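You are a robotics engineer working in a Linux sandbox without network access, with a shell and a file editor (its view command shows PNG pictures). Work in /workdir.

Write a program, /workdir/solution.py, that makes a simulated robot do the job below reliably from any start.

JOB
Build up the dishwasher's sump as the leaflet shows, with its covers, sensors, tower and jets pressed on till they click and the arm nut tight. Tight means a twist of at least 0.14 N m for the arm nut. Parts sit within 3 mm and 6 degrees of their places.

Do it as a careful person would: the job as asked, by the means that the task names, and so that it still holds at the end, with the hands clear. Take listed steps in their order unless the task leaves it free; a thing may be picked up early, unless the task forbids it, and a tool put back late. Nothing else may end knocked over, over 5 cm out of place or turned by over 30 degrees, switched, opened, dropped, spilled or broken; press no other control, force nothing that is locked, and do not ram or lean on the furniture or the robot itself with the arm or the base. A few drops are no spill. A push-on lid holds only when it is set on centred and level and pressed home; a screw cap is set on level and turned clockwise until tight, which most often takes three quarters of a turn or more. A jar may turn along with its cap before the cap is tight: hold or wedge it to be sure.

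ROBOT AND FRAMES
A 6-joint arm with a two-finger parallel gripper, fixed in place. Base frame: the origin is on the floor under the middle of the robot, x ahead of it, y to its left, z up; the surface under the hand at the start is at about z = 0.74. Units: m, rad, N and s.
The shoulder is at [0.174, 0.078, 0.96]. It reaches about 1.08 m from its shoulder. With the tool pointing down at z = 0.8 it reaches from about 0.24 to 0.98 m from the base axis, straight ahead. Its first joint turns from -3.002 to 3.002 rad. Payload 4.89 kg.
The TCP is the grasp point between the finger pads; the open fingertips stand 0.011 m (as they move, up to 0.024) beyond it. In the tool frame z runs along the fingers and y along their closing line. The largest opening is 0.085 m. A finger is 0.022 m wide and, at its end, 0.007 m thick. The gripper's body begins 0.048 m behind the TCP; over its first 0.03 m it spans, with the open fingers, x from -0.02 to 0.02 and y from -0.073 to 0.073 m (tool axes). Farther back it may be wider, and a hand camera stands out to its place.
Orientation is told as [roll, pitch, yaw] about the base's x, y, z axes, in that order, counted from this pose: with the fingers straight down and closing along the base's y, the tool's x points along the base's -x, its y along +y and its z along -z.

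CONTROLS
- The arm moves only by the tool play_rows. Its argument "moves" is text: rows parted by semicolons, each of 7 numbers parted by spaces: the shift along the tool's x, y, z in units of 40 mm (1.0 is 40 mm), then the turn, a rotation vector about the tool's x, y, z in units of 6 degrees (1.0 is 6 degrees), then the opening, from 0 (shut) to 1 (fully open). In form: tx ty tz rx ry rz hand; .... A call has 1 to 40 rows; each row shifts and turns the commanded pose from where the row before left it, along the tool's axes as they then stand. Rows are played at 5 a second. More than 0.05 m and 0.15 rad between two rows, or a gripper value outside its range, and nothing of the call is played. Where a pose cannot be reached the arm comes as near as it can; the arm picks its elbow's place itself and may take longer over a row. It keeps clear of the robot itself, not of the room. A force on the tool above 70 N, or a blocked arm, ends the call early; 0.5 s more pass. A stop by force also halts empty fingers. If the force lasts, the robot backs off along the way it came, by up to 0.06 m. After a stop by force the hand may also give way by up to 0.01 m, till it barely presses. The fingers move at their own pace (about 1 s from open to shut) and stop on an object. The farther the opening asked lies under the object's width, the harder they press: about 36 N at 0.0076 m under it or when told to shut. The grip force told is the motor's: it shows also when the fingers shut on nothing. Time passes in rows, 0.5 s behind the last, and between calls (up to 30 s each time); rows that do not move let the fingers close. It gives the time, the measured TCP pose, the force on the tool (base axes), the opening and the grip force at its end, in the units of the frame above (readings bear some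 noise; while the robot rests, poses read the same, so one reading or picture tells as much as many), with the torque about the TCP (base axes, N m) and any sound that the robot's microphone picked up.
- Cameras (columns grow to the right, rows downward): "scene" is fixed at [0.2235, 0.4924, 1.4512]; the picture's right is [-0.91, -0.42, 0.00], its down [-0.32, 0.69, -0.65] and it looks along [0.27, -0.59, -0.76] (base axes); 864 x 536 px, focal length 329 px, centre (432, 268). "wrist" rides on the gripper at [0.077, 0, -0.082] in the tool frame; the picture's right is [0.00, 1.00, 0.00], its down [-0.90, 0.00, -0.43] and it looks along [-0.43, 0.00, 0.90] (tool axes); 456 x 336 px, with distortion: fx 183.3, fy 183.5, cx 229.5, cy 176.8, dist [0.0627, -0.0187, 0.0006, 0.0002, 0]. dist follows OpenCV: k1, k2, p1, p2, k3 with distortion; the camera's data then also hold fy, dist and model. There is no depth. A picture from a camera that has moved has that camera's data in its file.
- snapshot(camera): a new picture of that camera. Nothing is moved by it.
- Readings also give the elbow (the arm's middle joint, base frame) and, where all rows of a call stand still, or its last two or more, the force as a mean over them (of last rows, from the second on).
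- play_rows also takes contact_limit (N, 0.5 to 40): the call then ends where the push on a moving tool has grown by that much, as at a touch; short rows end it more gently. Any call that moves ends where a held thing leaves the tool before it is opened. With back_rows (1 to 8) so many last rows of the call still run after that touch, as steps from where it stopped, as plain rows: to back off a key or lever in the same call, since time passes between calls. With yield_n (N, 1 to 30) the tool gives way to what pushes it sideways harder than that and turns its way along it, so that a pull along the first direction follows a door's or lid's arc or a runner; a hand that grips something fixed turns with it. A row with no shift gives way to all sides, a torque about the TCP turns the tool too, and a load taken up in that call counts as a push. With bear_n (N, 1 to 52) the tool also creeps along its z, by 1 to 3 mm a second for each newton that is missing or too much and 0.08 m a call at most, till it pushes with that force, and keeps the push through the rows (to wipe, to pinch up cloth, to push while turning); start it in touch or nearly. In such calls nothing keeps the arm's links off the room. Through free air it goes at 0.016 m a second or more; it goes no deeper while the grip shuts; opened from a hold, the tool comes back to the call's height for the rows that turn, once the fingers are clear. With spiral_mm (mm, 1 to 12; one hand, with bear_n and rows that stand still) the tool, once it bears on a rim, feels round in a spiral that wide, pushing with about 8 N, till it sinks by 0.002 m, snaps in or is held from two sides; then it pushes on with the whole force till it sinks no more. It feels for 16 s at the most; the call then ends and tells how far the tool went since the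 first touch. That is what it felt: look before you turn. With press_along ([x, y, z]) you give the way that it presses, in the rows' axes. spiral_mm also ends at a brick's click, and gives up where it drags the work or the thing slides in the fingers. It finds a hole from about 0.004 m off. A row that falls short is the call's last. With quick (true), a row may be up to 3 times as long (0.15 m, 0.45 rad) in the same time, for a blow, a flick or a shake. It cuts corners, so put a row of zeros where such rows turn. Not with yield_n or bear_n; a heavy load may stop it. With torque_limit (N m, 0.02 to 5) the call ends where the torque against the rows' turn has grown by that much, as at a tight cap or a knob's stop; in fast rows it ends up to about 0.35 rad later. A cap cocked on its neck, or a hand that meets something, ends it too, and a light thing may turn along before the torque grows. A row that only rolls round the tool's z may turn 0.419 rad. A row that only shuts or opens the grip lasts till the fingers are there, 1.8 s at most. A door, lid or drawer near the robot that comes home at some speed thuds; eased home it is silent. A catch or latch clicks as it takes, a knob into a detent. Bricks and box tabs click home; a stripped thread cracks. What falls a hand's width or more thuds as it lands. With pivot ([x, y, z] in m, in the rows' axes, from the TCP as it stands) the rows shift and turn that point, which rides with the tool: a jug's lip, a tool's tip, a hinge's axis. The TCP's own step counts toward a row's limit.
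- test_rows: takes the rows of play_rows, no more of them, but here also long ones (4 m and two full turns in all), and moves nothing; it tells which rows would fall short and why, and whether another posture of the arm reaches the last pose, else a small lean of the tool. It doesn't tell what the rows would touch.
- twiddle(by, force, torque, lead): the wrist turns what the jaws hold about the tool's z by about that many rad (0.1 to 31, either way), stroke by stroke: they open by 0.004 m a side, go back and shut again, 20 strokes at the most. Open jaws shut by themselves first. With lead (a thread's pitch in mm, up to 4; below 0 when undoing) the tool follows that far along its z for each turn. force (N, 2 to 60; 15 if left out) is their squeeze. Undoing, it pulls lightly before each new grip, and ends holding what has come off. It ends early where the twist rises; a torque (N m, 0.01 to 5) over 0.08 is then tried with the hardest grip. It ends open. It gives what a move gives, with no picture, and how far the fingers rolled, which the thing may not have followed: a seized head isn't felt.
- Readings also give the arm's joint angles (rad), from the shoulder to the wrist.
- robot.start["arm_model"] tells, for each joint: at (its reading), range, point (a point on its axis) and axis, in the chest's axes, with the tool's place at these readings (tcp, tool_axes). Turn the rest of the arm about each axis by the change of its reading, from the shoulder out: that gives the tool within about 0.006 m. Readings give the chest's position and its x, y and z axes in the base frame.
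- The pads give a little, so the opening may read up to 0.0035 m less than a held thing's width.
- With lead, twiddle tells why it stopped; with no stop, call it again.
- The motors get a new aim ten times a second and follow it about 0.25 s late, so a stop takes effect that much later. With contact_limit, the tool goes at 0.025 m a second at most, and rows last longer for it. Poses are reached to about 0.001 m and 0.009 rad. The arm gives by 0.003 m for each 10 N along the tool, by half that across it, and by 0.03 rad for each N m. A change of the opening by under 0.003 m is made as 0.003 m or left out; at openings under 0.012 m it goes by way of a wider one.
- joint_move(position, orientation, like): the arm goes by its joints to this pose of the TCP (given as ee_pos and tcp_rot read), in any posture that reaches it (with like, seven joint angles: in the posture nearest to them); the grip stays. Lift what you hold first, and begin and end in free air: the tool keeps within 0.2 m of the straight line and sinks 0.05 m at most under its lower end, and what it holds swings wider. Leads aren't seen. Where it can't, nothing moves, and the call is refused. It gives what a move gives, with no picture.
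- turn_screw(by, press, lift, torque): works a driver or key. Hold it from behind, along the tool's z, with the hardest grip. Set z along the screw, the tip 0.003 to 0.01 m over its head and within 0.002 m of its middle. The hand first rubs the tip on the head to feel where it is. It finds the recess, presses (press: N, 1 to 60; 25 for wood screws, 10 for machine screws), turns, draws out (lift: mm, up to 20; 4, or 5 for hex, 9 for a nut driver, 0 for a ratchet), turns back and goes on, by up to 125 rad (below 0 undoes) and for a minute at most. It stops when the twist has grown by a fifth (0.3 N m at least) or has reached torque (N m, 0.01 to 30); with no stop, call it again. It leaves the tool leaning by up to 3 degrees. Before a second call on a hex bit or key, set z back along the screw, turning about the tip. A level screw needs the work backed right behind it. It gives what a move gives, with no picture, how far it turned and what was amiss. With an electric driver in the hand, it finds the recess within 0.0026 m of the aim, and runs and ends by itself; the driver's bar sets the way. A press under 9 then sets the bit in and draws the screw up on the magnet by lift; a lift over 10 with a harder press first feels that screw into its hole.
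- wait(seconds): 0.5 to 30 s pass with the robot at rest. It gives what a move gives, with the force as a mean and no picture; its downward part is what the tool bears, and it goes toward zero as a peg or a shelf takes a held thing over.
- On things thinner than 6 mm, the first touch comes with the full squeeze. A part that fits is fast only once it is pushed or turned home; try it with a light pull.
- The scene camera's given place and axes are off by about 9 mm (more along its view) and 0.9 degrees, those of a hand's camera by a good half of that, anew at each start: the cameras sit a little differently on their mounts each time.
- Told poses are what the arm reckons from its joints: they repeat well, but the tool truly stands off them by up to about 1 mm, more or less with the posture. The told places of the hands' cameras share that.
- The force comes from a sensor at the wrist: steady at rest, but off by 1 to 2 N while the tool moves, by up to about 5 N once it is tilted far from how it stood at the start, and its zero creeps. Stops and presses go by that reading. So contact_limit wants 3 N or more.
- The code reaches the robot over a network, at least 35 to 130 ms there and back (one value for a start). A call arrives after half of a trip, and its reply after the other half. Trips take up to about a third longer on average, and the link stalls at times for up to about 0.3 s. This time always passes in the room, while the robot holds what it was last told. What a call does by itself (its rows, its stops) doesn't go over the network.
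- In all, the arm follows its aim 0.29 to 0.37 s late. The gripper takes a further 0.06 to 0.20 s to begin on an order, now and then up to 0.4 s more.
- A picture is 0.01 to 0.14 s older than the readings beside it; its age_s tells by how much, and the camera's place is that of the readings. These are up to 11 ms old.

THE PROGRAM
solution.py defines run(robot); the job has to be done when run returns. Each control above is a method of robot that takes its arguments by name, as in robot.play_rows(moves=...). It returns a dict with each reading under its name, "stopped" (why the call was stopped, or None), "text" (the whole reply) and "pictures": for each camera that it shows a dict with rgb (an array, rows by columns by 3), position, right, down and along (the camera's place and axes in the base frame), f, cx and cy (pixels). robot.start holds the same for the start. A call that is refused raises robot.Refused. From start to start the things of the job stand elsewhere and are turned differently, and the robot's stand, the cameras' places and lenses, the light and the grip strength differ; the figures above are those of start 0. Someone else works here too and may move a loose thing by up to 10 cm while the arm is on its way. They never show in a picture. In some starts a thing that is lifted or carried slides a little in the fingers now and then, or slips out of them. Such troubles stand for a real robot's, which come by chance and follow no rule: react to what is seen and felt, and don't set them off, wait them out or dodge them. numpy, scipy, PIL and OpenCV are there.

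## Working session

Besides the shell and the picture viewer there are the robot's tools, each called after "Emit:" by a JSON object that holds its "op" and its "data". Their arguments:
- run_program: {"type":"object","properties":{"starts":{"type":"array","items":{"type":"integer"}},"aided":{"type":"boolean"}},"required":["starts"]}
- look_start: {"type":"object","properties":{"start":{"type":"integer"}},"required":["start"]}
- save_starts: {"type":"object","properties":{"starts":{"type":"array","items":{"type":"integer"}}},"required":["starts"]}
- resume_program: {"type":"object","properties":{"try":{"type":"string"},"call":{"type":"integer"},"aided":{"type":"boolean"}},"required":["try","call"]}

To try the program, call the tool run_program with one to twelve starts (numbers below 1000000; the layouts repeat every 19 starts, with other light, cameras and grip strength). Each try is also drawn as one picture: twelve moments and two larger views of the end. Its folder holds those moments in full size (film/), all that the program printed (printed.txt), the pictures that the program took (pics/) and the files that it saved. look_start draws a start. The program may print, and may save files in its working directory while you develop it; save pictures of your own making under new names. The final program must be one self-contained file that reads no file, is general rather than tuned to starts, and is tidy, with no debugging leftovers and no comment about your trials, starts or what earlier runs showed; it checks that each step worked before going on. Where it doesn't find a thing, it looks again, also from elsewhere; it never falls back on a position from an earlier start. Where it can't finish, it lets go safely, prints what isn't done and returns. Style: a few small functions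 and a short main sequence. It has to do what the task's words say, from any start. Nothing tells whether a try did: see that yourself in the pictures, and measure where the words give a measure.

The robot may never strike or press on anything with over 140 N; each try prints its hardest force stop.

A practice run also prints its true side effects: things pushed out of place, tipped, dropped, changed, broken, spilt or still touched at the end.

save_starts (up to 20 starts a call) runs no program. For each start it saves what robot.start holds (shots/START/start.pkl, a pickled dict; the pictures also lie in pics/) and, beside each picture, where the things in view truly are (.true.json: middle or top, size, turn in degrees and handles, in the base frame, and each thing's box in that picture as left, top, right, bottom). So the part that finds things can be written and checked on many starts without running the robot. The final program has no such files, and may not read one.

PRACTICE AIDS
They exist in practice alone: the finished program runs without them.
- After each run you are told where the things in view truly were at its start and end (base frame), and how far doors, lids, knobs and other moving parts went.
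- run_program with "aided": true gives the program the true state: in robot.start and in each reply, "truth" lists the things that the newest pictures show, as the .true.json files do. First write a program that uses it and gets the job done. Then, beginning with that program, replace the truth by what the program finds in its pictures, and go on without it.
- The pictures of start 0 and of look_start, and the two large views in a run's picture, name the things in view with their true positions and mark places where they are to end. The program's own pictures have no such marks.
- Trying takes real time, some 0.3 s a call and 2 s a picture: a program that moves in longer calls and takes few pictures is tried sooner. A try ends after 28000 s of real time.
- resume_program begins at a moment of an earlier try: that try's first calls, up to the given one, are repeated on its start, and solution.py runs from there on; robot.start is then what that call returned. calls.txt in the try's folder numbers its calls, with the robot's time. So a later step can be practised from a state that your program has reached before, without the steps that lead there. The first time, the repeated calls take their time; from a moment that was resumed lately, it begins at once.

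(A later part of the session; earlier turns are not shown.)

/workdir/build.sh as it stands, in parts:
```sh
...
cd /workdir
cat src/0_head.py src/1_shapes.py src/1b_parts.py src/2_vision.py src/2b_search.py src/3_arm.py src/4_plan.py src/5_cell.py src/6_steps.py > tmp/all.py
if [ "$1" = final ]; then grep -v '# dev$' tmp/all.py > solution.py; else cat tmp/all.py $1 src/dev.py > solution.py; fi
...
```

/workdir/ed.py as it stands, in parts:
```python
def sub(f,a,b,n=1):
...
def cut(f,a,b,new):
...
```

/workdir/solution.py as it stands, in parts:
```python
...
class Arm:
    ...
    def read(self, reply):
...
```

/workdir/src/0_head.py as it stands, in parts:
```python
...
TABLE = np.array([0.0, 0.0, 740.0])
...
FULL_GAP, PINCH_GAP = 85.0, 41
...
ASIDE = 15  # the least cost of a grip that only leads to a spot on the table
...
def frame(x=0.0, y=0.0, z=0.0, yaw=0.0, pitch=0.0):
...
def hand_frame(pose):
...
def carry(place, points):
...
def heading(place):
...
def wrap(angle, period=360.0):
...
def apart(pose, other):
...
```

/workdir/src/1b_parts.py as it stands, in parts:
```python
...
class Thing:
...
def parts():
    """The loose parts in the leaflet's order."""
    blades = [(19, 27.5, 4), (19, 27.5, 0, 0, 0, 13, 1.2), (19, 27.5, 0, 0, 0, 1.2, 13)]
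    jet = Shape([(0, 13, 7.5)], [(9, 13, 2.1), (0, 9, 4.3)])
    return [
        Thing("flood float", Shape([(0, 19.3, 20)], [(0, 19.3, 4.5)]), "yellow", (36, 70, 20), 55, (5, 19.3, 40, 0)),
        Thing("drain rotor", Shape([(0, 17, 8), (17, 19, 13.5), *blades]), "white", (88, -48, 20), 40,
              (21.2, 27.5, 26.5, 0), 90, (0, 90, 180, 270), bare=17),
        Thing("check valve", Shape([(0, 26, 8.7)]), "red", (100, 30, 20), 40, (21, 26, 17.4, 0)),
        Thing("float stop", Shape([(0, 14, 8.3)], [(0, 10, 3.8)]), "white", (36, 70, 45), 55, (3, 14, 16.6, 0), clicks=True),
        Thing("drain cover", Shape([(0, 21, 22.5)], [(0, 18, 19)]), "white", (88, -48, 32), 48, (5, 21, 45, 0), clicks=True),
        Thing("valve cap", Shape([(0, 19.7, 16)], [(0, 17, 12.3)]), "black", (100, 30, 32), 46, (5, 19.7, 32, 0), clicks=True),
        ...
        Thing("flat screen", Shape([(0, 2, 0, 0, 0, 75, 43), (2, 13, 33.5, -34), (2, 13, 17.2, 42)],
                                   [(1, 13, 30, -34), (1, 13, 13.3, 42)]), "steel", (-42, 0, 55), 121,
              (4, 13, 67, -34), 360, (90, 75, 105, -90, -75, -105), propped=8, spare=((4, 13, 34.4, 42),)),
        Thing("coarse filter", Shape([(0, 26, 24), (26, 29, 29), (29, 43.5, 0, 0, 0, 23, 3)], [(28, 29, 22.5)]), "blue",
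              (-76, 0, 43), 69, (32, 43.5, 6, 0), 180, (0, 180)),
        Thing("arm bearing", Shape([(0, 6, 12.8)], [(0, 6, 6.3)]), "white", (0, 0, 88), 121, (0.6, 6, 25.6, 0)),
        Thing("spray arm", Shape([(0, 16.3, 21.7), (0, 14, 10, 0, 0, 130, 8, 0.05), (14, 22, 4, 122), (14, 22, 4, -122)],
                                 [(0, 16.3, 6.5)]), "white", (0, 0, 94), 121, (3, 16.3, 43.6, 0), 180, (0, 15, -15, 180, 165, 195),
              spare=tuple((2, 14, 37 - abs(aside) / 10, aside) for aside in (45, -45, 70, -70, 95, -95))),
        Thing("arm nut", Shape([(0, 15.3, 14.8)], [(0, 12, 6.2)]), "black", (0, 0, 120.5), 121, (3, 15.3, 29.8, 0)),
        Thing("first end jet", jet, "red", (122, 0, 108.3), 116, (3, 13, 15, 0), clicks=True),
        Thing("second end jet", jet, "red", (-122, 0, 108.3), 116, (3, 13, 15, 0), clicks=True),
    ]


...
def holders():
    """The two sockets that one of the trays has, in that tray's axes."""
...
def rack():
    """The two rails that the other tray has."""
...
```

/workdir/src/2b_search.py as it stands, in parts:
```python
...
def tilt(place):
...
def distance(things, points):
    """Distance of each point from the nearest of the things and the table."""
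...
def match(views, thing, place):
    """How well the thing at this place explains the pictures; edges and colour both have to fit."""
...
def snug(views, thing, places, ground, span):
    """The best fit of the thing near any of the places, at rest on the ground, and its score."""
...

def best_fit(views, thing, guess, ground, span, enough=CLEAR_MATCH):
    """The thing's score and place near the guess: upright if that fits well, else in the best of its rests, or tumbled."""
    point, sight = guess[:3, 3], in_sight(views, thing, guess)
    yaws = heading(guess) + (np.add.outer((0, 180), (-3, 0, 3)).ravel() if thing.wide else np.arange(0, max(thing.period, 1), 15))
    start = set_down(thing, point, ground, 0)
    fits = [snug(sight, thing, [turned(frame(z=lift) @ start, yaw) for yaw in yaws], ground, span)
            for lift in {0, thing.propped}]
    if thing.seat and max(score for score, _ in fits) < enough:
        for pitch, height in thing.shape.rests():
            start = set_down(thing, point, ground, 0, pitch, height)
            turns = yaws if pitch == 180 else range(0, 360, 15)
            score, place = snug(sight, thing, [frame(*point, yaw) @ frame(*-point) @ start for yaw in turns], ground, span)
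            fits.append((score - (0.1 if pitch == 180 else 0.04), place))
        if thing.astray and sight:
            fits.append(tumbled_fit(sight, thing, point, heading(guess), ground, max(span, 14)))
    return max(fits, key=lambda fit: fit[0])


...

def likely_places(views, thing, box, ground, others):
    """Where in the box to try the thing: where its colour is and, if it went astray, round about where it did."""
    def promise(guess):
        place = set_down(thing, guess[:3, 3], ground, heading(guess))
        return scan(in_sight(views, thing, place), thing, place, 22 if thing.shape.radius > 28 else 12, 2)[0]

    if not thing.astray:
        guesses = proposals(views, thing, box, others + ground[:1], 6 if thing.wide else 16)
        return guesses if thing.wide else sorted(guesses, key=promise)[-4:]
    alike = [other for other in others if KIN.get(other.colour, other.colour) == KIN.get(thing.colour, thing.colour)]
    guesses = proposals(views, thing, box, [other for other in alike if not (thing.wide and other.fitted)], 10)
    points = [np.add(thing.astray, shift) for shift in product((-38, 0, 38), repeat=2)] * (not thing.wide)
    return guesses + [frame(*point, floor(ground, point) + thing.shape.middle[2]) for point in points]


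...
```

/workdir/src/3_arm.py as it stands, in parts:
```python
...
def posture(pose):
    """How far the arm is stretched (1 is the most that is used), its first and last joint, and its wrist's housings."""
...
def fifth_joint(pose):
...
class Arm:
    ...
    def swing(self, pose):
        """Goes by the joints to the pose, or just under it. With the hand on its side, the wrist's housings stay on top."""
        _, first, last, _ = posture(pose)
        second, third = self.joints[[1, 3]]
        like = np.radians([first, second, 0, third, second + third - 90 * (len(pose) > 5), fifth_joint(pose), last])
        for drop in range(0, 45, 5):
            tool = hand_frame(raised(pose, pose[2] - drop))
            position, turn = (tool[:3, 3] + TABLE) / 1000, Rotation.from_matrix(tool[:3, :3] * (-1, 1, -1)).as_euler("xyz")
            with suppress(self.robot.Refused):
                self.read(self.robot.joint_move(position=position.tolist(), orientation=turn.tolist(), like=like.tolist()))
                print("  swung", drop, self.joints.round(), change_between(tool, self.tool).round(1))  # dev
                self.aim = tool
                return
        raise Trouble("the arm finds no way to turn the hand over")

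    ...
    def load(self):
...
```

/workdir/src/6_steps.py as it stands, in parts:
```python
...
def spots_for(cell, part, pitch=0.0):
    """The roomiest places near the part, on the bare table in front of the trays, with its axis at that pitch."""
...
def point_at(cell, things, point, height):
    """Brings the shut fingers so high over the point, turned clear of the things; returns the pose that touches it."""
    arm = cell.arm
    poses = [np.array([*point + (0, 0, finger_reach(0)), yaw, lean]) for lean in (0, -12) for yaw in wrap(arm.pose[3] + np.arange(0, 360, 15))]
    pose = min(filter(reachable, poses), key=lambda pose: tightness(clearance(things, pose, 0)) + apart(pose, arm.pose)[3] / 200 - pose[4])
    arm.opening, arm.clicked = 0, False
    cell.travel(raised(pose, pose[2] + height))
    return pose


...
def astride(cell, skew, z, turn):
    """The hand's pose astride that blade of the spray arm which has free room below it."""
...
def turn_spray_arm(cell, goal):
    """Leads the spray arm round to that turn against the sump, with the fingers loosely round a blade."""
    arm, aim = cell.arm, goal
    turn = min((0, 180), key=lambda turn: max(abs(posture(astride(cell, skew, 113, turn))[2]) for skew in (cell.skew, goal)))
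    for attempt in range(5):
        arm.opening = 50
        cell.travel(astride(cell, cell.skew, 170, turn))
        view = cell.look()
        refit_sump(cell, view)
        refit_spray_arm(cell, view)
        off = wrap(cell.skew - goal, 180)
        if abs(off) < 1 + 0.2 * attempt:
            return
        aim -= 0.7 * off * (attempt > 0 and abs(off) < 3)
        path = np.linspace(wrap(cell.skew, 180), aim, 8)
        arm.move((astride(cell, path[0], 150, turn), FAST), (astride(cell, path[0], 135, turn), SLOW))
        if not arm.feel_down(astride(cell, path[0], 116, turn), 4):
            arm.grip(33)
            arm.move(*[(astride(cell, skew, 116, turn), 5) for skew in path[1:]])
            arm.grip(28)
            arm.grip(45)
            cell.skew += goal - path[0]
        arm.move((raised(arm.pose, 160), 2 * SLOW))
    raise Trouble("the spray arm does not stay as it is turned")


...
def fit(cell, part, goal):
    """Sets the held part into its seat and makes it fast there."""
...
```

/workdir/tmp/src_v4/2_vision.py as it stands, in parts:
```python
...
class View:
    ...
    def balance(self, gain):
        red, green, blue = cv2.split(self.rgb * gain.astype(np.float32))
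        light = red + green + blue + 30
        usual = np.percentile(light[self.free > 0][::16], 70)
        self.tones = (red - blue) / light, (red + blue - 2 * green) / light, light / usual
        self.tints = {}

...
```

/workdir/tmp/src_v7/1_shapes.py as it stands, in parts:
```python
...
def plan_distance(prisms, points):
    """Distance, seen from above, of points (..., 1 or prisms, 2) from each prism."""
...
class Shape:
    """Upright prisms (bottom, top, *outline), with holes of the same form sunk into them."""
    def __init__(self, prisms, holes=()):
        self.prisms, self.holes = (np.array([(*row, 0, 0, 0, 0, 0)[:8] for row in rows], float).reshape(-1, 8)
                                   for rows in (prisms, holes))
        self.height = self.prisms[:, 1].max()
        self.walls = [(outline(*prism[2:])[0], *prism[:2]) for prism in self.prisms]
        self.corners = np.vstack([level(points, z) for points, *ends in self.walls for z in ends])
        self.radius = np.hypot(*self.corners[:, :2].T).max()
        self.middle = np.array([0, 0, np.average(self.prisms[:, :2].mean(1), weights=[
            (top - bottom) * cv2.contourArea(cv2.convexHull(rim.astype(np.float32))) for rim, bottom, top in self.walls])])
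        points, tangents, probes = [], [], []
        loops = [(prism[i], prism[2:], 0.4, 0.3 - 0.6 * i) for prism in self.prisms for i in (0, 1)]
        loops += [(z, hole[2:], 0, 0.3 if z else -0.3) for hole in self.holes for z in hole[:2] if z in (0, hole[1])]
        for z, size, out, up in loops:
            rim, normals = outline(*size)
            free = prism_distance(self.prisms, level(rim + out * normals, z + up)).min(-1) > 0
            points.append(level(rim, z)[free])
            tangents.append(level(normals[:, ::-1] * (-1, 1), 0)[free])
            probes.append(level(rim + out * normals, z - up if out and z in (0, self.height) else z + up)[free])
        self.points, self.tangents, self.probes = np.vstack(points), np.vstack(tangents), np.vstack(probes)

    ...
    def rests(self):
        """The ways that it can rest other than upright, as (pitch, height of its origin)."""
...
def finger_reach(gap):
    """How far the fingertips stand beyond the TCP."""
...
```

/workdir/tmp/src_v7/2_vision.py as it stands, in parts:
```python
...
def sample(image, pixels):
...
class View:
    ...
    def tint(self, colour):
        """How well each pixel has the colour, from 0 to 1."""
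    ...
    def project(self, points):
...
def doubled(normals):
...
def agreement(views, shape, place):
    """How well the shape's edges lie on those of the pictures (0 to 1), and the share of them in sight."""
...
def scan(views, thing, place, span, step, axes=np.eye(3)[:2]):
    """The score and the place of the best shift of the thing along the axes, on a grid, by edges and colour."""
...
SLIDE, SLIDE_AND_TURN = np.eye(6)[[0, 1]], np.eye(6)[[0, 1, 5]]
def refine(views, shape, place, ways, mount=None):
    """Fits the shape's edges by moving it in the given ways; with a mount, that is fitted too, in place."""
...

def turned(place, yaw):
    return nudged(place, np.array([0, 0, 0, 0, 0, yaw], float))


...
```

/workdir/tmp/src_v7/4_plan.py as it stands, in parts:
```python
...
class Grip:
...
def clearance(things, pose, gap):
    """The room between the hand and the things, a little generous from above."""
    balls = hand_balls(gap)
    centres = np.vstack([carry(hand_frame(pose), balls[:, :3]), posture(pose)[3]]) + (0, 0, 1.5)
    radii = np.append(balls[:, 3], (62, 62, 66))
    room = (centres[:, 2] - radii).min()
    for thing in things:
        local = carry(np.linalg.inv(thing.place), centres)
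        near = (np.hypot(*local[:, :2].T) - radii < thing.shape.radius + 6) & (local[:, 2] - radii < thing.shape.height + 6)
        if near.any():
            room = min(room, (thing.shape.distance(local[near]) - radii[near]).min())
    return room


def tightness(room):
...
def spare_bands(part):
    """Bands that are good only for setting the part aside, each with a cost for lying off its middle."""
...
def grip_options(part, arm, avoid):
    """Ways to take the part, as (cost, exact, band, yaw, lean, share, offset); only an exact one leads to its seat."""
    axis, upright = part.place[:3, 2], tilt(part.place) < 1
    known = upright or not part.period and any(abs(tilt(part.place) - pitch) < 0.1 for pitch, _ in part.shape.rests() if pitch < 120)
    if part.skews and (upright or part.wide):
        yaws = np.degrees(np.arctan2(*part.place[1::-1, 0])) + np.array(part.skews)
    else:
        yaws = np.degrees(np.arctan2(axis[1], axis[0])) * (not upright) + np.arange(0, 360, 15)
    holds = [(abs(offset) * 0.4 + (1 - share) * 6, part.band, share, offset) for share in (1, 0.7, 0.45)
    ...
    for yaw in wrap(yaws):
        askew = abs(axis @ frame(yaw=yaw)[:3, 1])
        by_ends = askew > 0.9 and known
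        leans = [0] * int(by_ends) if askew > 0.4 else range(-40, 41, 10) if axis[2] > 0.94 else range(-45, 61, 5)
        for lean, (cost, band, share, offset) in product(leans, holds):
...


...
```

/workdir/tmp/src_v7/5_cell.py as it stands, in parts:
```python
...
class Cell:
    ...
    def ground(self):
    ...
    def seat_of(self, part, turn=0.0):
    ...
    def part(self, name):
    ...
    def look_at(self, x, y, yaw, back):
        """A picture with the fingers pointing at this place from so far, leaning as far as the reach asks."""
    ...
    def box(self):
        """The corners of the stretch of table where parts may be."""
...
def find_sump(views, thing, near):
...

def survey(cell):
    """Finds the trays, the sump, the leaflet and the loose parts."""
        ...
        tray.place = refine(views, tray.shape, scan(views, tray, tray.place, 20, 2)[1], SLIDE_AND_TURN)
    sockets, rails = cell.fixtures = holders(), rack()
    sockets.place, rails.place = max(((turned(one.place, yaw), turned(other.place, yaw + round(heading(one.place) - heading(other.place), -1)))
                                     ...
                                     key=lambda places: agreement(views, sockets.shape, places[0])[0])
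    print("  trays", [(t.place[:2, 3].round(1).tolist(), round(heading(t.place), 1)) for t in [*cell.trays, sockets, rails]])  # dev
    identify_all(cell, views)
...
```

```bash
cd /workdir; cat > tmp/unused.py <<'E'
import ast,collections
t=ast.parse(open('solution.py').read()); use=collections.Counter(); defs=[]
for n in ast.walk(t):
    if isinstance(n,ast.Name): (use.update([n.id]) if isinstance(n.ctx,ast.Load) else defs.append((n.id,n.lineno)))
    elif isinstance(n,ast.Attribute): (use.update([n.attr]) if isinstance(n.ctx,ast.Load) else defs.append((n.attr,n.lineno)))
    elif isinstance(n,(ast.FunctionDef,ast.ClassDef)): defs.append((n.name,n.lineno))
    elif isinstance(n,ast.alias): defs.append(((n.asname or n.name),0))
print([d for d in defs if not use[d[0]] and d[0] not in('_','__init__','run')])
for f in ast.walk(t):
    if isinstance(f,ast.FunctionDef):
        L={n.id for n in ast.walk(f) if isinstance(n,ast.Name) and isinstance(n.ctx,ast.Load)}
        u=[n.id for n in ast.walk(f) if isinstance(n,ast.Name) and isinstance(n.ctx,ast.Store) and n.id not in L and n.id!='_']+[a.arg for a in f.args.args if a.arg not in L and a.arg!='self']
        if u: print(f.name,u)
print(sorted(((f.end_lineno-f.lineno+1,f.name) for f in ast.walk(t) if isinstance(f,ast.FunctionDef)),reverse=True)[:10])
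E
python tmp/unused.py; for f in src/[0-6]*.py; do grep -v '# dev$' $f | awk -v f=$f 'length>120 {print substr(f,5,2) " " length ": " $0}'; done
```

```text
[]
[(35, 'parts'), (35, 'choose_grip'), (31, 'refine'), (25, 'proposals'), (24, 'turn_spray_arm'), (23, 'look_closely'), (22, 'tighten'), (22, 'lower'), (22, 'install'), (21, 'pinch_home')]
1_ 123:             (top - bottom) * cv2.contourArea(cv2.convexHull(rim.astype(np.float32))) for rim, bottom, top in self.walls])])
1_ 136:         profile = [(sign * (r + max(long, wide)), z) for *ends, r, _, _, long, wide, _ in self.prisms for z in ends for sign in (-1, 1)]
1_ 123:         return ((plan_distance(self.prisms, points[:, None, :2] + along * rays[..., :2]).min(0) < 0) & (near < far)).any(1)
1b 125:         Thing("float stop", Shape([(0, 14, 8.3)], [(0, 10, 3.8)]), "white", (36, 70, 45), 55, (3, 14, 16.6, 0), clicks=True),
1b 125:         Thing("drain cover", Shape([(0, 21, 22.5)], [(0, 18, 19)]), "white", (88, -48, 32), 48, (5, 21, 45, 0), clicks=True),
1b 127:         Thing("valve cap", Shape([(0, 19.7, 16)], [(0, 17, 12.3)]), "black", (100, 30, 32), 46, (5, 19.7, 32, 0), clicks=True),
1b 126:         Thing("diverter disc", Shape([(0, 4, 27.5), (4, 14, 7.8)], [(1, 4, 5.8, 18), (1, 4, 5.8, -11.6, 13.8), (1, 14, 3.3)]),
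1b 121:         Thing("spray arm", Shape([(0, 16.3, 21.7), (0, 14, 10, 0, 0, 130, 8, 0.05), (14, 22, 4, 122), (14, 22, 4, -122)],
1b 131:                                  [(0, 16.3, 6.5)]), "white", (0, 0, 94), 121, (3, 16.3, 43.6, 0), 180, (0, 15, -15, 180, 165, 195),
2_ 136:         return cv2.GaussianBlur(cv2.resize(self.small.astype(np.float32), None, fx=2, fy=2, interpolation=cv2.INTER_CUBIC), (0, 0), 1.0)
2_ 129:             tones = (red - blue) / light, (red + blue - 2 * green) / light, light / np.percentile(light[self.free > 0][::16], 70)
2_ 121:             total += sample(view.soft_lines, moved(points[few])).reshape(len(shifts), -1) @ doubled(normals[few]).ravel()
2_ 124:     offsets = ticks[2:-2][at[1]] + 0.25 * (after[at] - before[at]) / np.maximum(2 * here[at] - before[at] - after[at], 1e-6)
2_ 123:             moved = [view.project(points + way[:3] + np.cross(np.radians(way[3:]), points - place[:3, 3])) for way in ways]
2_ 125:         targets.append(view.project(carry(refine([view], shape, refine([view], shape, seen, np.eye(6)), np.eye(6)), points)))
2b 125:     return ((seen * [sample(view.tint(colour), at) for view, at in zip(views, pixels)]).sum(0) + 0.01) / (seen.sum(0) + 0.03)
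2b 122:         turns = product(range(0, thing.period, 180), (-7, -3.5, 0, 3.5, 7), range(-24, 25, 8), (0, 22, -22, 90, -90, 180))
2b 121:     for place in [place for place in tries if tilt(place) < 80][:4] + [place for place in tries if tilt(place) > 80][:6]:
2b 127:         place = max((scan(views, thing, place @ frame(yaw=spin), 2, 1, axes) for spin in spins), key=lambda found: found[0])[1]
2b 129:         doubt = 0.06 + 0.1 * (tilt(place) > 100 and thing.shape.height < thing.shape.radius) + min(max(afloat - 3, 0) / 50, 0.15)
2b 125:         fits.append((match(views, thing, place) - doubt, place if tilt(place) > 5 else frame(*place[:3, 3], heading(place))))
2b 123:     """The thing's score and place near the guess: upright if that fits well, else in the best of its rests, or tumbled."""
2b 130:     yaws = heading(guess) + (np.add.outer((0, 180), (-3, 0, 3)).ravel() if thing.wide else np.arange(0, max(thing.period, 1), 15))
2b 123:             score, place = snug(sight, thing, [frame(*point, yaw) @ frame(*-point) @ start for yaw in turns], ground, span)
2b 122:     """The lying probe's place or its reverse, whichever fits better; its steel tip has a faint outline, but it glints."""
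2b 121:     return max(place, reverse, key=lambda way: match(views, probe, way) + 0.05 * sum(glint(view, way) for view in views))
3_ 122:             moves = ";".join(" ".join(f"{value:.5f}" for value in row) for row in batch / (40, 40, 40, 6, 6, 6, FULL_GAP))
3_ 124:         """Goes by the joints to the pose, or just under it. With the hand on its side, the wrist's housings stay on top."""
3_ 123:             position, turn = (tool[:3, 3] + TABLE) / 1000, Rotation.from_matrix(tool[:3, :3] * (-1, 1, -1)).as_euler("xyz")
3_ 123:                 self.read(self.robot.joint_move(position=position.tolist(), orientation=turn.tolist(), like=like.tolist()))
4_ 124:         near = (np.hypot(*local[:, :2].T) - radii < thing.shape.radius + 6) & (local[:, 2] - radii < thing.shape.height + 6)
4_ 133:     known = upright or not part.period and any(abs(tilt(part.place) - pitch) < 0.1 for pitch, _ in part.shape.rests() if pitch < 120)
4_ 123:     holds += [(2 + cost + abs(offset) * 0.4, band, 1, offset) for cost, band in spare_bands(part) for offset in (0, 6, -6)]
4_ 131:             cost += 6 * sum(abs(wrap(yaw - tried, 180)) < 20 for tried in avoid) + 15 * askew * (not by_ends) + ASIDE * (not exact)
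4_ 121:         return tight + cost + 1.5 * (not roomy), outcome and Grip(pose, width, wide if roomy else narrow, hold, *outcome)
5_ 128:             away = np.hypot(*(way[:, :2] - corners.mean(0)[:2]).T).min() - np.hypot(*(corners - corners.mean(0))[:, :2].T).max()
5_ 128:         poses = [np.array([*carry(frame(x, y, 0, yaw, -lean), np.array([0, 0, back])), yaw, -lean]) for lean in range(0, 31, 5)]
5_ 126:     places = [frame(near[0] + x, near[1] + y, 0, yaw) for x in (-70, 0, 70) for y in (-70, 0, 70) for yaw in range(0, 360, 6)]
5_ 143:     sockets.place, rails.place = max(((turned(one.place, yaw), turned(other.place, yaw + round(heading(one.place) - heading(other.place), -1)))
6_ 134:     views = [cell.look_at(x, y, 0, 190) for x in (box[0, 0] + 110, box[0, 0] + 290) for y in np.linspace(*box[:, 1] + (130, -130), 5)]
6_ 138:         turns = [frame(z=-carry(turn, part.shape.corners)[:, 2].min()) @ turn for turn in turns if not part.wide or abs(turn[0, 0]) < 0.1]
6_ 126:     pitches = [(cost, sign * pitch) for cost, pitch in pitches for sign in (1, -1) if tilt(part.place) > 20 and not part.wide]
6_ 125:     return goals + [(cost, place, False) for cost, pitch in [(ASIDE, 0), *pitches] for place in spots_for(cell, part, pitch)]
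6_ 123:         if other.colour == part.colour and other.shape is not part.shape and not (other.fitted or other.wide or part.wide):
6_ 147:     score, place = max(best_fit(views, part, guess, cell.ground(), 12, enough=0.7), snug(views, part, [part.place], [], 4), key=lambda fit: fit[0])
6_ 126:         place = max(place, find_sump([view], built, place[:2, 3]), key=lambda place: agreement([view], built.shape, place)[0])
6_ 143:     poses = [np.array([*point + (0, 0, finger_reach(0)), yaw, lean]) for lean in (0, -12) for yaw in wrap(arm.pose[3] + np.arange(0, 360, 15))]
6_ 139:     pose = min(filter(reachable, poses), key=lambda pose: tightness(clearance(things, pose, 0)) + apart(pose, arm.pose)[3] / 200 - pose[4])
6_ 124:     """Turns the nut on under a firm push; tells whether it stops the hand with well over the twist that counts as tight."""
6_ 122:     """Spins the nut tight under the fingertips, as a grip would lever the tower off. One that slides on is not fitted."""
6_ 124:     tries = {turn: scan([view], spinner, cell.seat_of(spinner, cell.skew + turn), 2, 1) for turn in np.arange(-90, 90, 1.5)}
6_ 125:     turn = min((0, 180), key=lambda turn: max(abs(posture(astride(cell, skew, 113, turn))[2]) for skew in (cell.skew, goal)))
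6_ 127:         place = refine([view], part.shape, max(tries, key=lambda found: found[0])[1], SLIDE_AND_TURN if part.period else SLIDE)
6_ 125:         print(f"Stopped: {trouble}. Not fitted: {', '.join(part.name for part in cell.parts if not part.fitted) or 'none'}.")
```

```bash
cd /workdir; cp -r src tmp/src_v8; grep -n "key=lambda found\|key=lambda fit\|key=lambda option" src/[0-6]*.py | cut -c1-190; sed -n 60,100p src/0_head.py
```

```text
src/2_vision.py:215:        seen = max(tries, key=lambda found: found[0])[1]
src/2b_search.py:114:    tries = sorted((scan(views, thing, place, span, step) for place in places), key=lambda found: -found[0])
src/2b_search.py:123:    return max(fits, key=lambda fit: fit[0])
src/2b_search.py:144:    tries, fits = [place for _, place in sorted(tries, key=lambda found: -found[0])], []
src/2b_search.py:147:        place = max((scan(views, thing, place @ frame(yaw=spin), 2, 1, axes) for spin in spins), key=lambda found: found[0])[1]
src/2b_search.py:153:    return max(fits, key=lambda fit: fit[0])
src/2b_search.py:171:    return max(fits, key=lambda fit: fit[0])
src/2b_search.py:211:    return sorted(fits, key=lambda fit: doubt(middle(thing, fit[1])) - fit[0])
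src/4_plan.py:49:    for cost, *option in sorted(options, key=lambda option: option[0]):
src/5_cell.py:80:    best = max((scan(views, thing, place, 39, 3) for place in places), key=lambda found: found[0])[1]
src/6_steps.py:28:    return [turn for _, turns in sorted(places, key=lambda found: found[0])[:2] for turn in turns]
src/6_steps.py:60:    score, place = max(best_fit(views, part, guess, cell.ground(), 12, enough=0.7), snug(views, part, [part.place], [], 4), key=lambda fit: fit[0])
src/6_steps.py:433:        place = refine([view], part.shape, max(tries, key=lambda found: found[0])[1], SLIDE_AND_TURN if part.period else SLIDE)
src/6_steps.py:435:    score, off, wide = max(fits, key=lambda fit: fit[0])
def carry(place, points):
    return points @ place[:3, :3].T + place[:3, 3]


def heading(place):
    return np.degrees(np.arctan2(-place[0, 1], place[1, 1]))


def wrap(angle, period=360.0):
    return (angle + period / 2) % period - period / 2


def apart(pose, other):
    return np.abs(np.append(pose[:3] - other[:3], wrap(pose[3:] - other[3:])))


def raised(pose, z):
    return np.array([*pose[:2], z, *pose[3:]])
```

```bash
cd /workdir; cat > tmp/e.py <<'E'
from ed import *
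H,S,P,V,F,A,G,C,T='0_head.py','1_shapes.py','1b_parts.py','2_vision.py','2b_search.py','3_arm.py','4_plan.py','5_cell.py','6_steps.py'
sub(S,'''        self.middle = np.array([0, 0, np.average(self.prisms[:, :2].mean(1), weights=[
            (top - bottom) * cv2.contourArea(cv2.convexHull(rim.astype(np.float32))) for rim, bottom, top in self.walls])])
''','''        volumes = [(top - bottom) * cv2.contourArea(cv2.convexHull(np.float32(rim))) for rim, bottom, top in self.walls]
        self.middle = np.array([0, 0, np.average(self.prisms[:, :2].mean(1), weights=volumes)])
''')
sub(S,'''        profile = [(sign * (r + max(long, wide)), z) for *ends, r, _, _, long, wide, _ in self.prisms for z in ends for sign in (-1, 1)]
''','''        profile = [(sign * (radius + max(long, wide)), z) for *ends, radius, _, _, long, wide, _ in self.prisms
                   for z in ends for sign in (-1, 1)]
''')
sub(S,'''        return ((plan_distance(self.prisms, points[:, None, :2] + along * rays[..., :2]).min(0) < 0) & (near < far)).any(1)
''','''        crossed = plan_distance(self.prisms, points[:, None, :2] + along * rays[..., :2]).min(0) < 0
        return (crossed & (near < far)).any(1)
''')
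sub(P,'55, (3, 14, 16.6, 0), clicks=True),','55, (3, 14, 16.6, 0),\n              clicks=True),')
sub(P,'48, (5, 21, 45, 0), clicks=True),','48, (5, 21, 45, 0),\n              clicks=True),')
sub(P,'46, (5, 19.7, 32, 0), clicks=True),','46,\n              (5, 19.7, 32, 0), clicks=True),')
sub(P,'''Shape([(0, 4, 27.5), (4, 14, 7.8)], [(1, 4, 5.8, 18), (1, 4, 5.8, -11.6, 13.8), (1, 14, 3.3)]),
''','''Shape([(0, 4, 27.5), (4, 14, 7.8)],
                                     [(1, 4, 5.8, 18), (1, 4, 5.8, -11.6, 13.8), (1, 14, 3.3)]),
''')
cut(P,'        Thing("spray arm"','              spare=tuple','''        Thing("spray arm", Shape([(0, 16.3, 21.7), (0, 14, 10, 0, 0, 130, 8, 0.05), *studs], [(0, 16.3, 6.5)]),
              "white", (0, 0, 94), 121, (3, 16.3, 43.6, 0), 180, (0, 15, -15, 180, 165, 195),
''')
sub(P,'''    jet = Shape(''','''    studs = [(14, 22, 4, 122), (14, 22, 4, -122)]
    jet = Shape(''')
sub(V,'''        return cv2.GaussianBlur(cv2.resize(self.small.astype(np.float32), None, fx=2, fy=2, interpolation=cv2.INTER_CUBIC), (0, 0), 1.0)
''','''        large = cv2.resize(self.small.astype(np.float32), None, fx=2, fy=2, interpolation=cv2.INTER_CUBIC)
        return cv2.GaussianBlur(large, (0, 0), 1.0)
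''')
sub(V,'''            tones = (red - blue) / light, (red + blue - 2 * green) / light, light / np.percentile(light[self.free > 0][::16], 70)
''','''            usual = np.percentile(light[self.free > 0][::16], 70)
            tones = (red - blue) / light, (red + blue - 2 * green) / light, light / usual
''')
sub(V,'''            total += sample(view.soft_lines, moved(points[few])).reshape(len(shifts), -1) @ doubled(normals[few]).ravel()
''','''            lines = sample(view.soft_lines, moved(points[few]))
            total += lines.reshape(len(shifts), -1) @ doubled(normals[few]).ravel()
''')
sub(V,'''    offsets = ticks[2:-2][at[1]] + 0.25 * (after[at] - before[at]) / np.maximum(2 * here[at] - before[at] - after[at], 1e-6)
    offsets = np.clip(offsets, -span, span)
''','''    bend = np.maximum(2 * here[at] - before[at] - after[at], 1e-6)
    offsets = np.clip(ticks[2:-2][at[1]] + 0.25 * (after[at] - before[at]) / bend, -span, span)
''')
sub(V,'''            moved = [view.project(points + way[:3] + np.cross(np.radians(way[3:]), points - place[:3, 3])) for way in ways]
''','''            levers = points - place[:3, 3]
            moved = [view.project(points + way[:3] + np.cross(np.radians(way[3:]), levers)) for way in ways]
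''')
sub(V,'''        seen = max(tries, key=lambda found: found[0])[1]
        targets.append(view.project(carry(refine([view], shape, refine([view], shape, seen, np.eye(6)), np.eye(6)), points)))
''','''        seen = refine([view], shape, best_of(tries)[1], np.eye(6))
        targets.append(view.project(carry(refine([view], shape, seen, np.eye(6)), points)))
''')
sub(V,'''def turned(place, yaw):''','''def best_of(fits):
    """Of fits (score, ...), the one with the highest score."""
    return max(fits, key=lambda fit: fit[0])


def turned(place, yaw):''')
sub(F,'''    return ((seen * [sample(view.tint(colour), at) for view, at in zip(views, pixels)]).sum(0) + 0.01) / (seen.sum(0) + 0.03)
''','''    tints = [sample(view.tint(colour), at) for view, at in zip(views, pixels)]
    return ((seen * tints).sum(0) + 0.01) / (seen.sum(0) + 0.03)
''')
sub(F,'''        turns = product(range(0, thing.period, 180), (-7, -3.5, 0, 3.5, 7), range(-24, 25, 8), (0, 22, -22, 90, -90, 180))
''','''        rolls = 0, 22, -22, 90, -90, 180
        turns = product(range(0, thing.period, 180), (-7, -3.5, 0, 3.5, 7), range(-24, 25, 8), rolls)
''')
cut(F,'    for place in [place for place in tries if tilt(place) < 80]','def best_fit(','''    upright, upturned = [place for place in tries if tilt(place) < 80], [place for place in tries if tilt(place) > 80]
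    for place in upright[:4] + upturned[:6]:
        spins = [0] if thing.wide else range(0, max(thing.period, 1), 15)
        place = best_of(scan(views, thing, place @ frame(yaw=spin), 2, 1, axes) for spin in spins)[1]
        for _ in range(3):
            place = refine(views, thing.shape, place, np.eye(6))
        afloat = abs(distance(ground, carry(place, thing.shape.corners)).min())
        flipped = tilt(place) > 100 and thing.shape.height < thing.shape.radius
        score = match(views, thing, place) - (0.06 + 0.1 * flipped + min(max(afloat - 3, 0) / 50, 0.15))
        fits.append((score, place if tilt(place) > 5 else frame(*place[:3, 3], heading(place))))
    return best_of(fits)


''')
sub(F,'    return max(fits, key=lambda fit: fit[0])','    return best_of(fits)',2)
sub(F,'upright if that fits well, else in the best of its rests, or tumbled."""','upright if that fits well, else in one of its rests, or tumbled."""')
sub(F,'''    yaws = heading(guess) + (np.add.outer((0, 180), (-3, 0, 3)).ravel() if thing.wide else np.arange(0, max(thing.period, 1), 15))
''','''    yaws = heading(guess) + np.array((-3, 0, 3, 177, 180, 183) if thing.wide else range(0, max(thing.period, 1), 15))
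''')
sub(F,'''            score, place = snug(sight, thing, [frame(*point, yaw) @ frame(*-point) @ start for yaw in turns], ground, span)
''','''            places = [frame(*point, yaw) @ frame(*-point) @ start for yaw in turns]
            score, place = snug(sight, thing, places, ground, span)
''')
cut(F,'''    """The lying probe's place''','def likely_places','''    """The lying probe's place or its reverse, whichever fits better. Its steel tip has faint edges, but it glints."""
    tip = np.array(list(product((-3, 0, 3), np.arange(-3, 4, 1.5), np.arange(1, 6, 1.5))))
    reverse = refine(views, probe.shape, place @ frame(z=probe.bare + probe.shape.height, pitch=180), SLIDE_AND_TURN)

    def glint(points):
        return sum(np.ptp(sample(view.rgb, view.project(points)).mean(-1)) / np.median(view.small) for view in views)

    return max(place, reverse, key=lambda way: match(views, probe, way) + 0.05 * glint(carry(way, tip)))


''')
sub(A,'''            moves = ";".join(" ".join(f"{value:.5f}" for value in row) for row in batch / (40, 40, 40, 6, 6, 6, FULL_GAP))
''','''            moves = ";".join(" ".join(f"{value:.5f}" for value in row) for row in batch / ROW_UNITS)
''')
sub(H,'''WOOD = ''','''ROW_UNITS = 40, 40, 40, 6, 6, 6, FULL_GAP
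WOOD = ''')
sub(A,'''"""Goes by the joints to the pose, or just under it. With the hand on its side, the wrist's housings stay on top."""''','''"""Goes by the joints to the pose, or just under it. On its side, the hand keeps its wrist's housings on top."""''')
sub(A,'''        like = np.radians([first, second, 0, third, second + third - 90 * (len(pose) > 5), fifth_joint(pose), last])
''','''        like = np.radians([first, second, 0, third, second + third - 90 * (len(pose) > 5), fifth_joint(pose), last])
        turn = Rotation.from_matrix(hand_frame(pose)[:3, :3] * (-1, 1, -1)).as_euler("xyz").tolist()
''')
sub(A,'''            position, turn = (tool[:3, 3] + TABLE) / 1000, Rotation.from_matrix(tool[:3, :3] * (-1, 1, -1)).as_euler("xyz")
''','''            position = ((tool[:3, 3] + TABLE) / 1000).tolist()
''')
sub(A,'position=position.tolist(), orientation=turn.tolist(),','position=position, orientation=turn,')
sub(G,'''        near = (np.hypot(*local[:, :2].T) - radii < thing.shape.radius + 6) & (local[:, 2] - radii < thing.shape.height + 6)
        if near.any():
            room = min(room, (thing.shape.distance(local[near]) - radii[near]).min())
''','''        near = (np.hypot(*local[:, :2].T) - radii < shape.radius + 6) & (local[:, 2] - radii < shape.height + 6)
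        if near.any():
            room = min(room, (shape.distance(local[near]) - radii[near]).min())
''')
sub(G,'''        local = carry(np.linalg.inv(thing.place), centres)''','''        shape, local = thing.shape, carry(np.linalg.inv(thing.place), centres)''')
sub(G,'''    known = upright or not part.period and any(abs(tilt(part.place) - pitch) < 0.1 for pitch, _ in part.shape.rests() if pitch < 120)
''','''    lying = any(abs(tilt(part.place) - pitch) < 0.1 for pitch, _ in part.shape.rests() if pitch < 120)
    known = upright or lying and not part.period
''')
sub(G,'''for cost, band in spare_bands(part) for offset in (0, 6, -6)]''','''for cost, band in spare_bands(part)
              for offset in (0, 6, -6)]''')
sub(G,'''            cost += 6 * sum(abs(wrap(yaw - tried, 180)) < 20 for tried in avoid) + 15 * askew * (not by_ends) + ASIDE * (not exact)
''','''            cost += 6 * failures + 15 * askew * (not by_ends) + ASIDE * (not exact)
''')
sub(G,'''        by_ends = askew > 0.9 and known
''','''        by_ends, failures = askew > 0.9 and known, sum(abs(wrap(yaw - tried, 180)) < 20 for tried in avoid)
''')
sub(G,'''        return tight + cost + 1.5 * (not roomy), outcome and Grip(pose, width, wide if roomy else narrow, hold, *outcome)
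''','''        grip = outcome and Grip(pose, width, wide if roomy else narrow, hold, *outcome)
        return tight + cost + 1.5 * (not roomy), grip
''')
sub(C,'''            away = np.hypot(*(way[:, :2] - corners.mean(0)[:2]).T).min() - np.hypot(*(corners - corners.mean(0))[:, :2].T).max()
''','''            centre = corners.mean(0)[:2]
            away = np.hypot(*(way[:, :2] - centre).T).min() - np.hypot(*(corners[:, :2] - centre).T).max()
''')
sub(C,'''np.array([0, 0, back])), yaw, -lean]) for lean in range(0, 31, 5)]''','''np.array([0, 0, back])), yaw, -lean])
                 for lean in range(0, 31, 5)]''')
sub(C,'''    places = [frame(near[0] + x, near[1] + y, 0, yaw) for x in (-70, 0, 70) for y in (-70, 0, 70) for yaw in range(0, 360, 6)]
    best = max((scan(views, thing, place, 39, 3) for place in places), key=lambda found: found[0])[1]
''','''    guesses = product((-70, 0, 70), (-70, 0, 70), range(0, 360, 6))
    best = best_of(scan(views, thing, frame(near[0] + x, near[1] + y, 0, yaw), 39, 3) for x, y, yaw in guesses)[1]
''')
cut(C,'    sockets, rails = cell.fixtures','    print("  trays"','''    place_fixtures(cell, views)
''')
sub(C,'[*cell.trays, sockets, rails]])  # dev','[*cell.trays, *cell.fixtures]])  # dev')
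sub(C,'''def survey(cell):''','''def place_fixtures(cell, views):
    """Finds which tray has the sockets, and which way round; the other one has the rails."""
    sockets, rails = cell.fixtures = holders(), rack()
    ways = [(turned(one.place, yaw), turned(other.place, yaw + round(heading(one.place) - heading(other.place), -1)))
            for one, other in (cell.trays, cell.trays[::-1]) for yaw in (0, 180)]
    sockets.place, rails.place = max(ways, key=lambda places: agreement(views, sockets.shape, places[0])[0])


def survey(cell):''')
sub(T,'''    views = [cell.look_at(x, y, 0, 190) for x in (box[0, 0] + 110, box[0, 0] + 290) for y in np.linspace(*box[:, 1] + (130, -130), 5)]
''','''    stops = product(box[0, 0] + np.array([110, 290]), np.linspace(*box[:, 1] + (130, -130), 5))
    views = [cell.look_at(x, y, 0, 190) for x, y in stops]
''')
sub(T,'''@ turn for turn in turns if not part.wide or abs(turn[0, 0]) < 0.1]''','''@ turn for turn in turns
                 if not part.wide or abs(turn[0, 0]) < 0.1]''')
sub(T,'''    pitches = [(cost, sign * pitch) for cost, pitch in pitches for sign in (1, -1) if tilt(part.place) > 20 and not part.wide]
    return goals + [(cost, place, False) for cost, pitch in [(ASIDE, 0), *pitches] for place in spots_for(cell, part, pitch)]
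''','''    fallen = tilt(part.place) > 20 and not part.wide
    pitches = [(ASIDE, 0)] + [(cost, sign * pitch) for cost, pitch in pitches for sign in (1, -1) if fallen]
    return goals + [(cost, place, False) for cost, pitch in pitches for place in spots_for(cell, part, pitch)]
''')
sub(T,'''        if other.colour == part.colour and other.shape is not part.shape and not (other.fitted or other.wide or part.wide):
''','''        alike = other.colour == part.colour and other.shape is not part.shape
        if alike and not (other.fitted or other.wide or part.wide):
''')
sub(T,'''    score, place = max(best_fit(views, part, guess, cell.ground(), 12, enough=0.7), snug(views, part, [part.place], [], 4), key=lambda fit: fit[0])
''','''    fits = best_fit(views, part, guess, cell.ground(), 12, enough=0.7), snug(views, part, [part.place], [], 4)
    score, place = best_of(fits)
''')
sub(T,'''        place = max(place, find_sump([view], built, place[:2, 3]), key=lambda place: agreement([view], built.shape, place)[0])
''','''        moved = find_sump([view], built, place[:2, 3])
        place = moved if agreement([view], built.shape, moved)[0] > score else place
''')
cut(T,'    poses = [np.array([*point + (0, 0, finger_reach(0))','    arm.opening, arm.clicked = 0, False','''    turns = product((0, -12), wrap(arm.pose[3] + np.arange(0, 360, 15)))
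    poses = [np.array([*point + (0, 0, finger_reach(0)), yaw, lean]) for lean, yaw in turns]
    pose = min(filter(reachable, poses),
               key=lambda pose: tightness(clearance(things, pose, 0)) + apart(pose, arm.pose)[3] / 200 - pose[4])
''')
sub(T,'tells whether it stops the hand with well over the twist that counts as tight."""','tells whether it stops the hand with well over the twist that is asked."""')
sub(T,'Spins the nut tight under the fingertips, as a grip would lever the tower off. One that slides on is not fitted.','Spins the nut tight under the fingertips, as a grip would lever the tower off. One that slides on is loose.')
sub(T,'''    tries = {turn: scan([view], spinner, cell.seat_of(spinner, cell.skew + turn), 2, 1) for turn in np.arange(-90, 90, 1.5)}
''','''    turns = np.arange(-90, 90, 1.5)
    tries = {turn: scan([view], spinner, cell.seat_of(spinner, cell.skew + turn), 2, 1) for turn in turns}
''')
sub(T,'''    arm, aim = cell.arm, goal
    turn = min((0, 180), key=lambda turn: max(abs(posture(astride(cell, skew, 113, turn))[2]) for skew in (cell.skew, goal)))
''','''    arm, aim, ends = cell.arm, goal, (cell.skew, goal)
    turn = min((0, 180), key=lambda turn: max(abs(posture(astride(cell, skew, 113, turn))[2]) for skew in ends))
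''')
sub(T,'''        place = refine([view], part.shape, max(tries, key=lambda found: found[0])[1], SLIDE_AND_TURN if part.period else SLIDE)
''','''        place = refine([view], part.shape, best_of(tries)[1], SLIDE_AND_TURN if part.period else SLIDE)
''')
sub(T,'max(fits, key=lambda fit: fit[0])','best_of(fits)')
sub(T,'''        print(f"Stopped: {trouble}. Not fitted: {', '.join(part.name for part in cell.parts if not part.fitted) or 'none'}.")
''','''        loose = ", ".join(part.name for part in cell.parts if not part.fitted)
        print(f"Stopped: {trouble}. Not fitted: {loose or 'none'}.")
''')
E
python tmp/e.py; ./build.sh final; python tmp/unused.py; awk 'length>120 {print length ": " $0}' solution.py
cat > tmp/replay.py <<'E'
import pickle,sys,time,re,numpy as np
rec=pickle.load(open(f'runs/{sys.argv[1]}/rec.pkl','rb'))
class Stop(BaseException): pass
class R:
    start=rec[0][2]; i=1; worst=0
    class Refused(Exception): pass
    def __getattr__(s,name):
        def call(**kw):
            if s.i<len(rec) and rec[s.i][0]=='snapshot' and name!='snapshot': s.i+=1
            if s.i>=len(rec): print('past end'); raise Stop
            n,k,r=rec[s.i]
            nums=lambda d:np.array(re.findall(r'-?\d+\.?\d*(?:e-?\d+)?',str(d)),float)
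            a,b=nums(k),nums(kw)
            if n!=name or a.shape!=b.shape or (len(a) and abs(a-b).max()>2e-3):
                print('DIFF at',s.i,n,name,str(k)[:200],str(kw)[:200]); raise Stop
            s.i+=1; return r
        return call
g={}; exec(open('solution.py').read(),g); r=R(); t=time.time()
try: g['run'](r)
except Stop: pass
print(sys.argv[1],r.i,len(rec),'%.0fs'%(time.time()-t))
E
(for s in 105 103 106; do python tmp/replay.py 030_start$s & done; wait)
```

```text
1767 solution.py
[]
[(40, 'parts'), (36, 'choose_grip'), (32, 'refine'), (25, 'proposals'), (24, 'turn_spray_arm'), (24, 'look_closely'), (22, 'tighten'), (22, 'lower'), (22, 'install'), (22, 'grip_options')]
The sump is built up.
030_start103 420 420 84s
The sump is built up.
030_start106 443 443 88s
heat probe: it slipped out of the fingers
heat probe: it slipped out of the fingers
soil sensor: it slipped out of the fingers
The sump is built up.
030_start105 482 482 162s
```

```bash
cd /workdir; ls; wc -l solution.py src/*; ls runs | tail -20; df -h . | tail -1; free -m
```

```text
__pycache__
base.py
build.sh
dv.py
ed.py
lib.py
log.sh
pics
runs
shots
solution.py
src
start0
tmp
  1767 solution.py
    79 src/0_head.py
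   121 src/1_shapes.py
    99 src/1b_parts.py
   237 src/2_vision.py
   216 src/2b_search.py
   168 src/3_arm.py
   151 src/4_plan.py
   158 src/5_cell.py
   559 src/6_steps.py
    60 src/dev.py
  3615 total
029_start58
029_start60
029_start61
029_start82
029_start86
029_start87
029_start91
030_start100
030_start101
030_start102
030_start103
030_start104
030_start105
030_start106
030_start107
030_start108
030_start109
030_start110
030_start111
031_start111
/dev/vda        252G  7.4G   74G  10% /
               total        used        free      shared  buff/cache   available
Mem:            3984         348        3298          13         575        3635
Swap:              0           0           0
```

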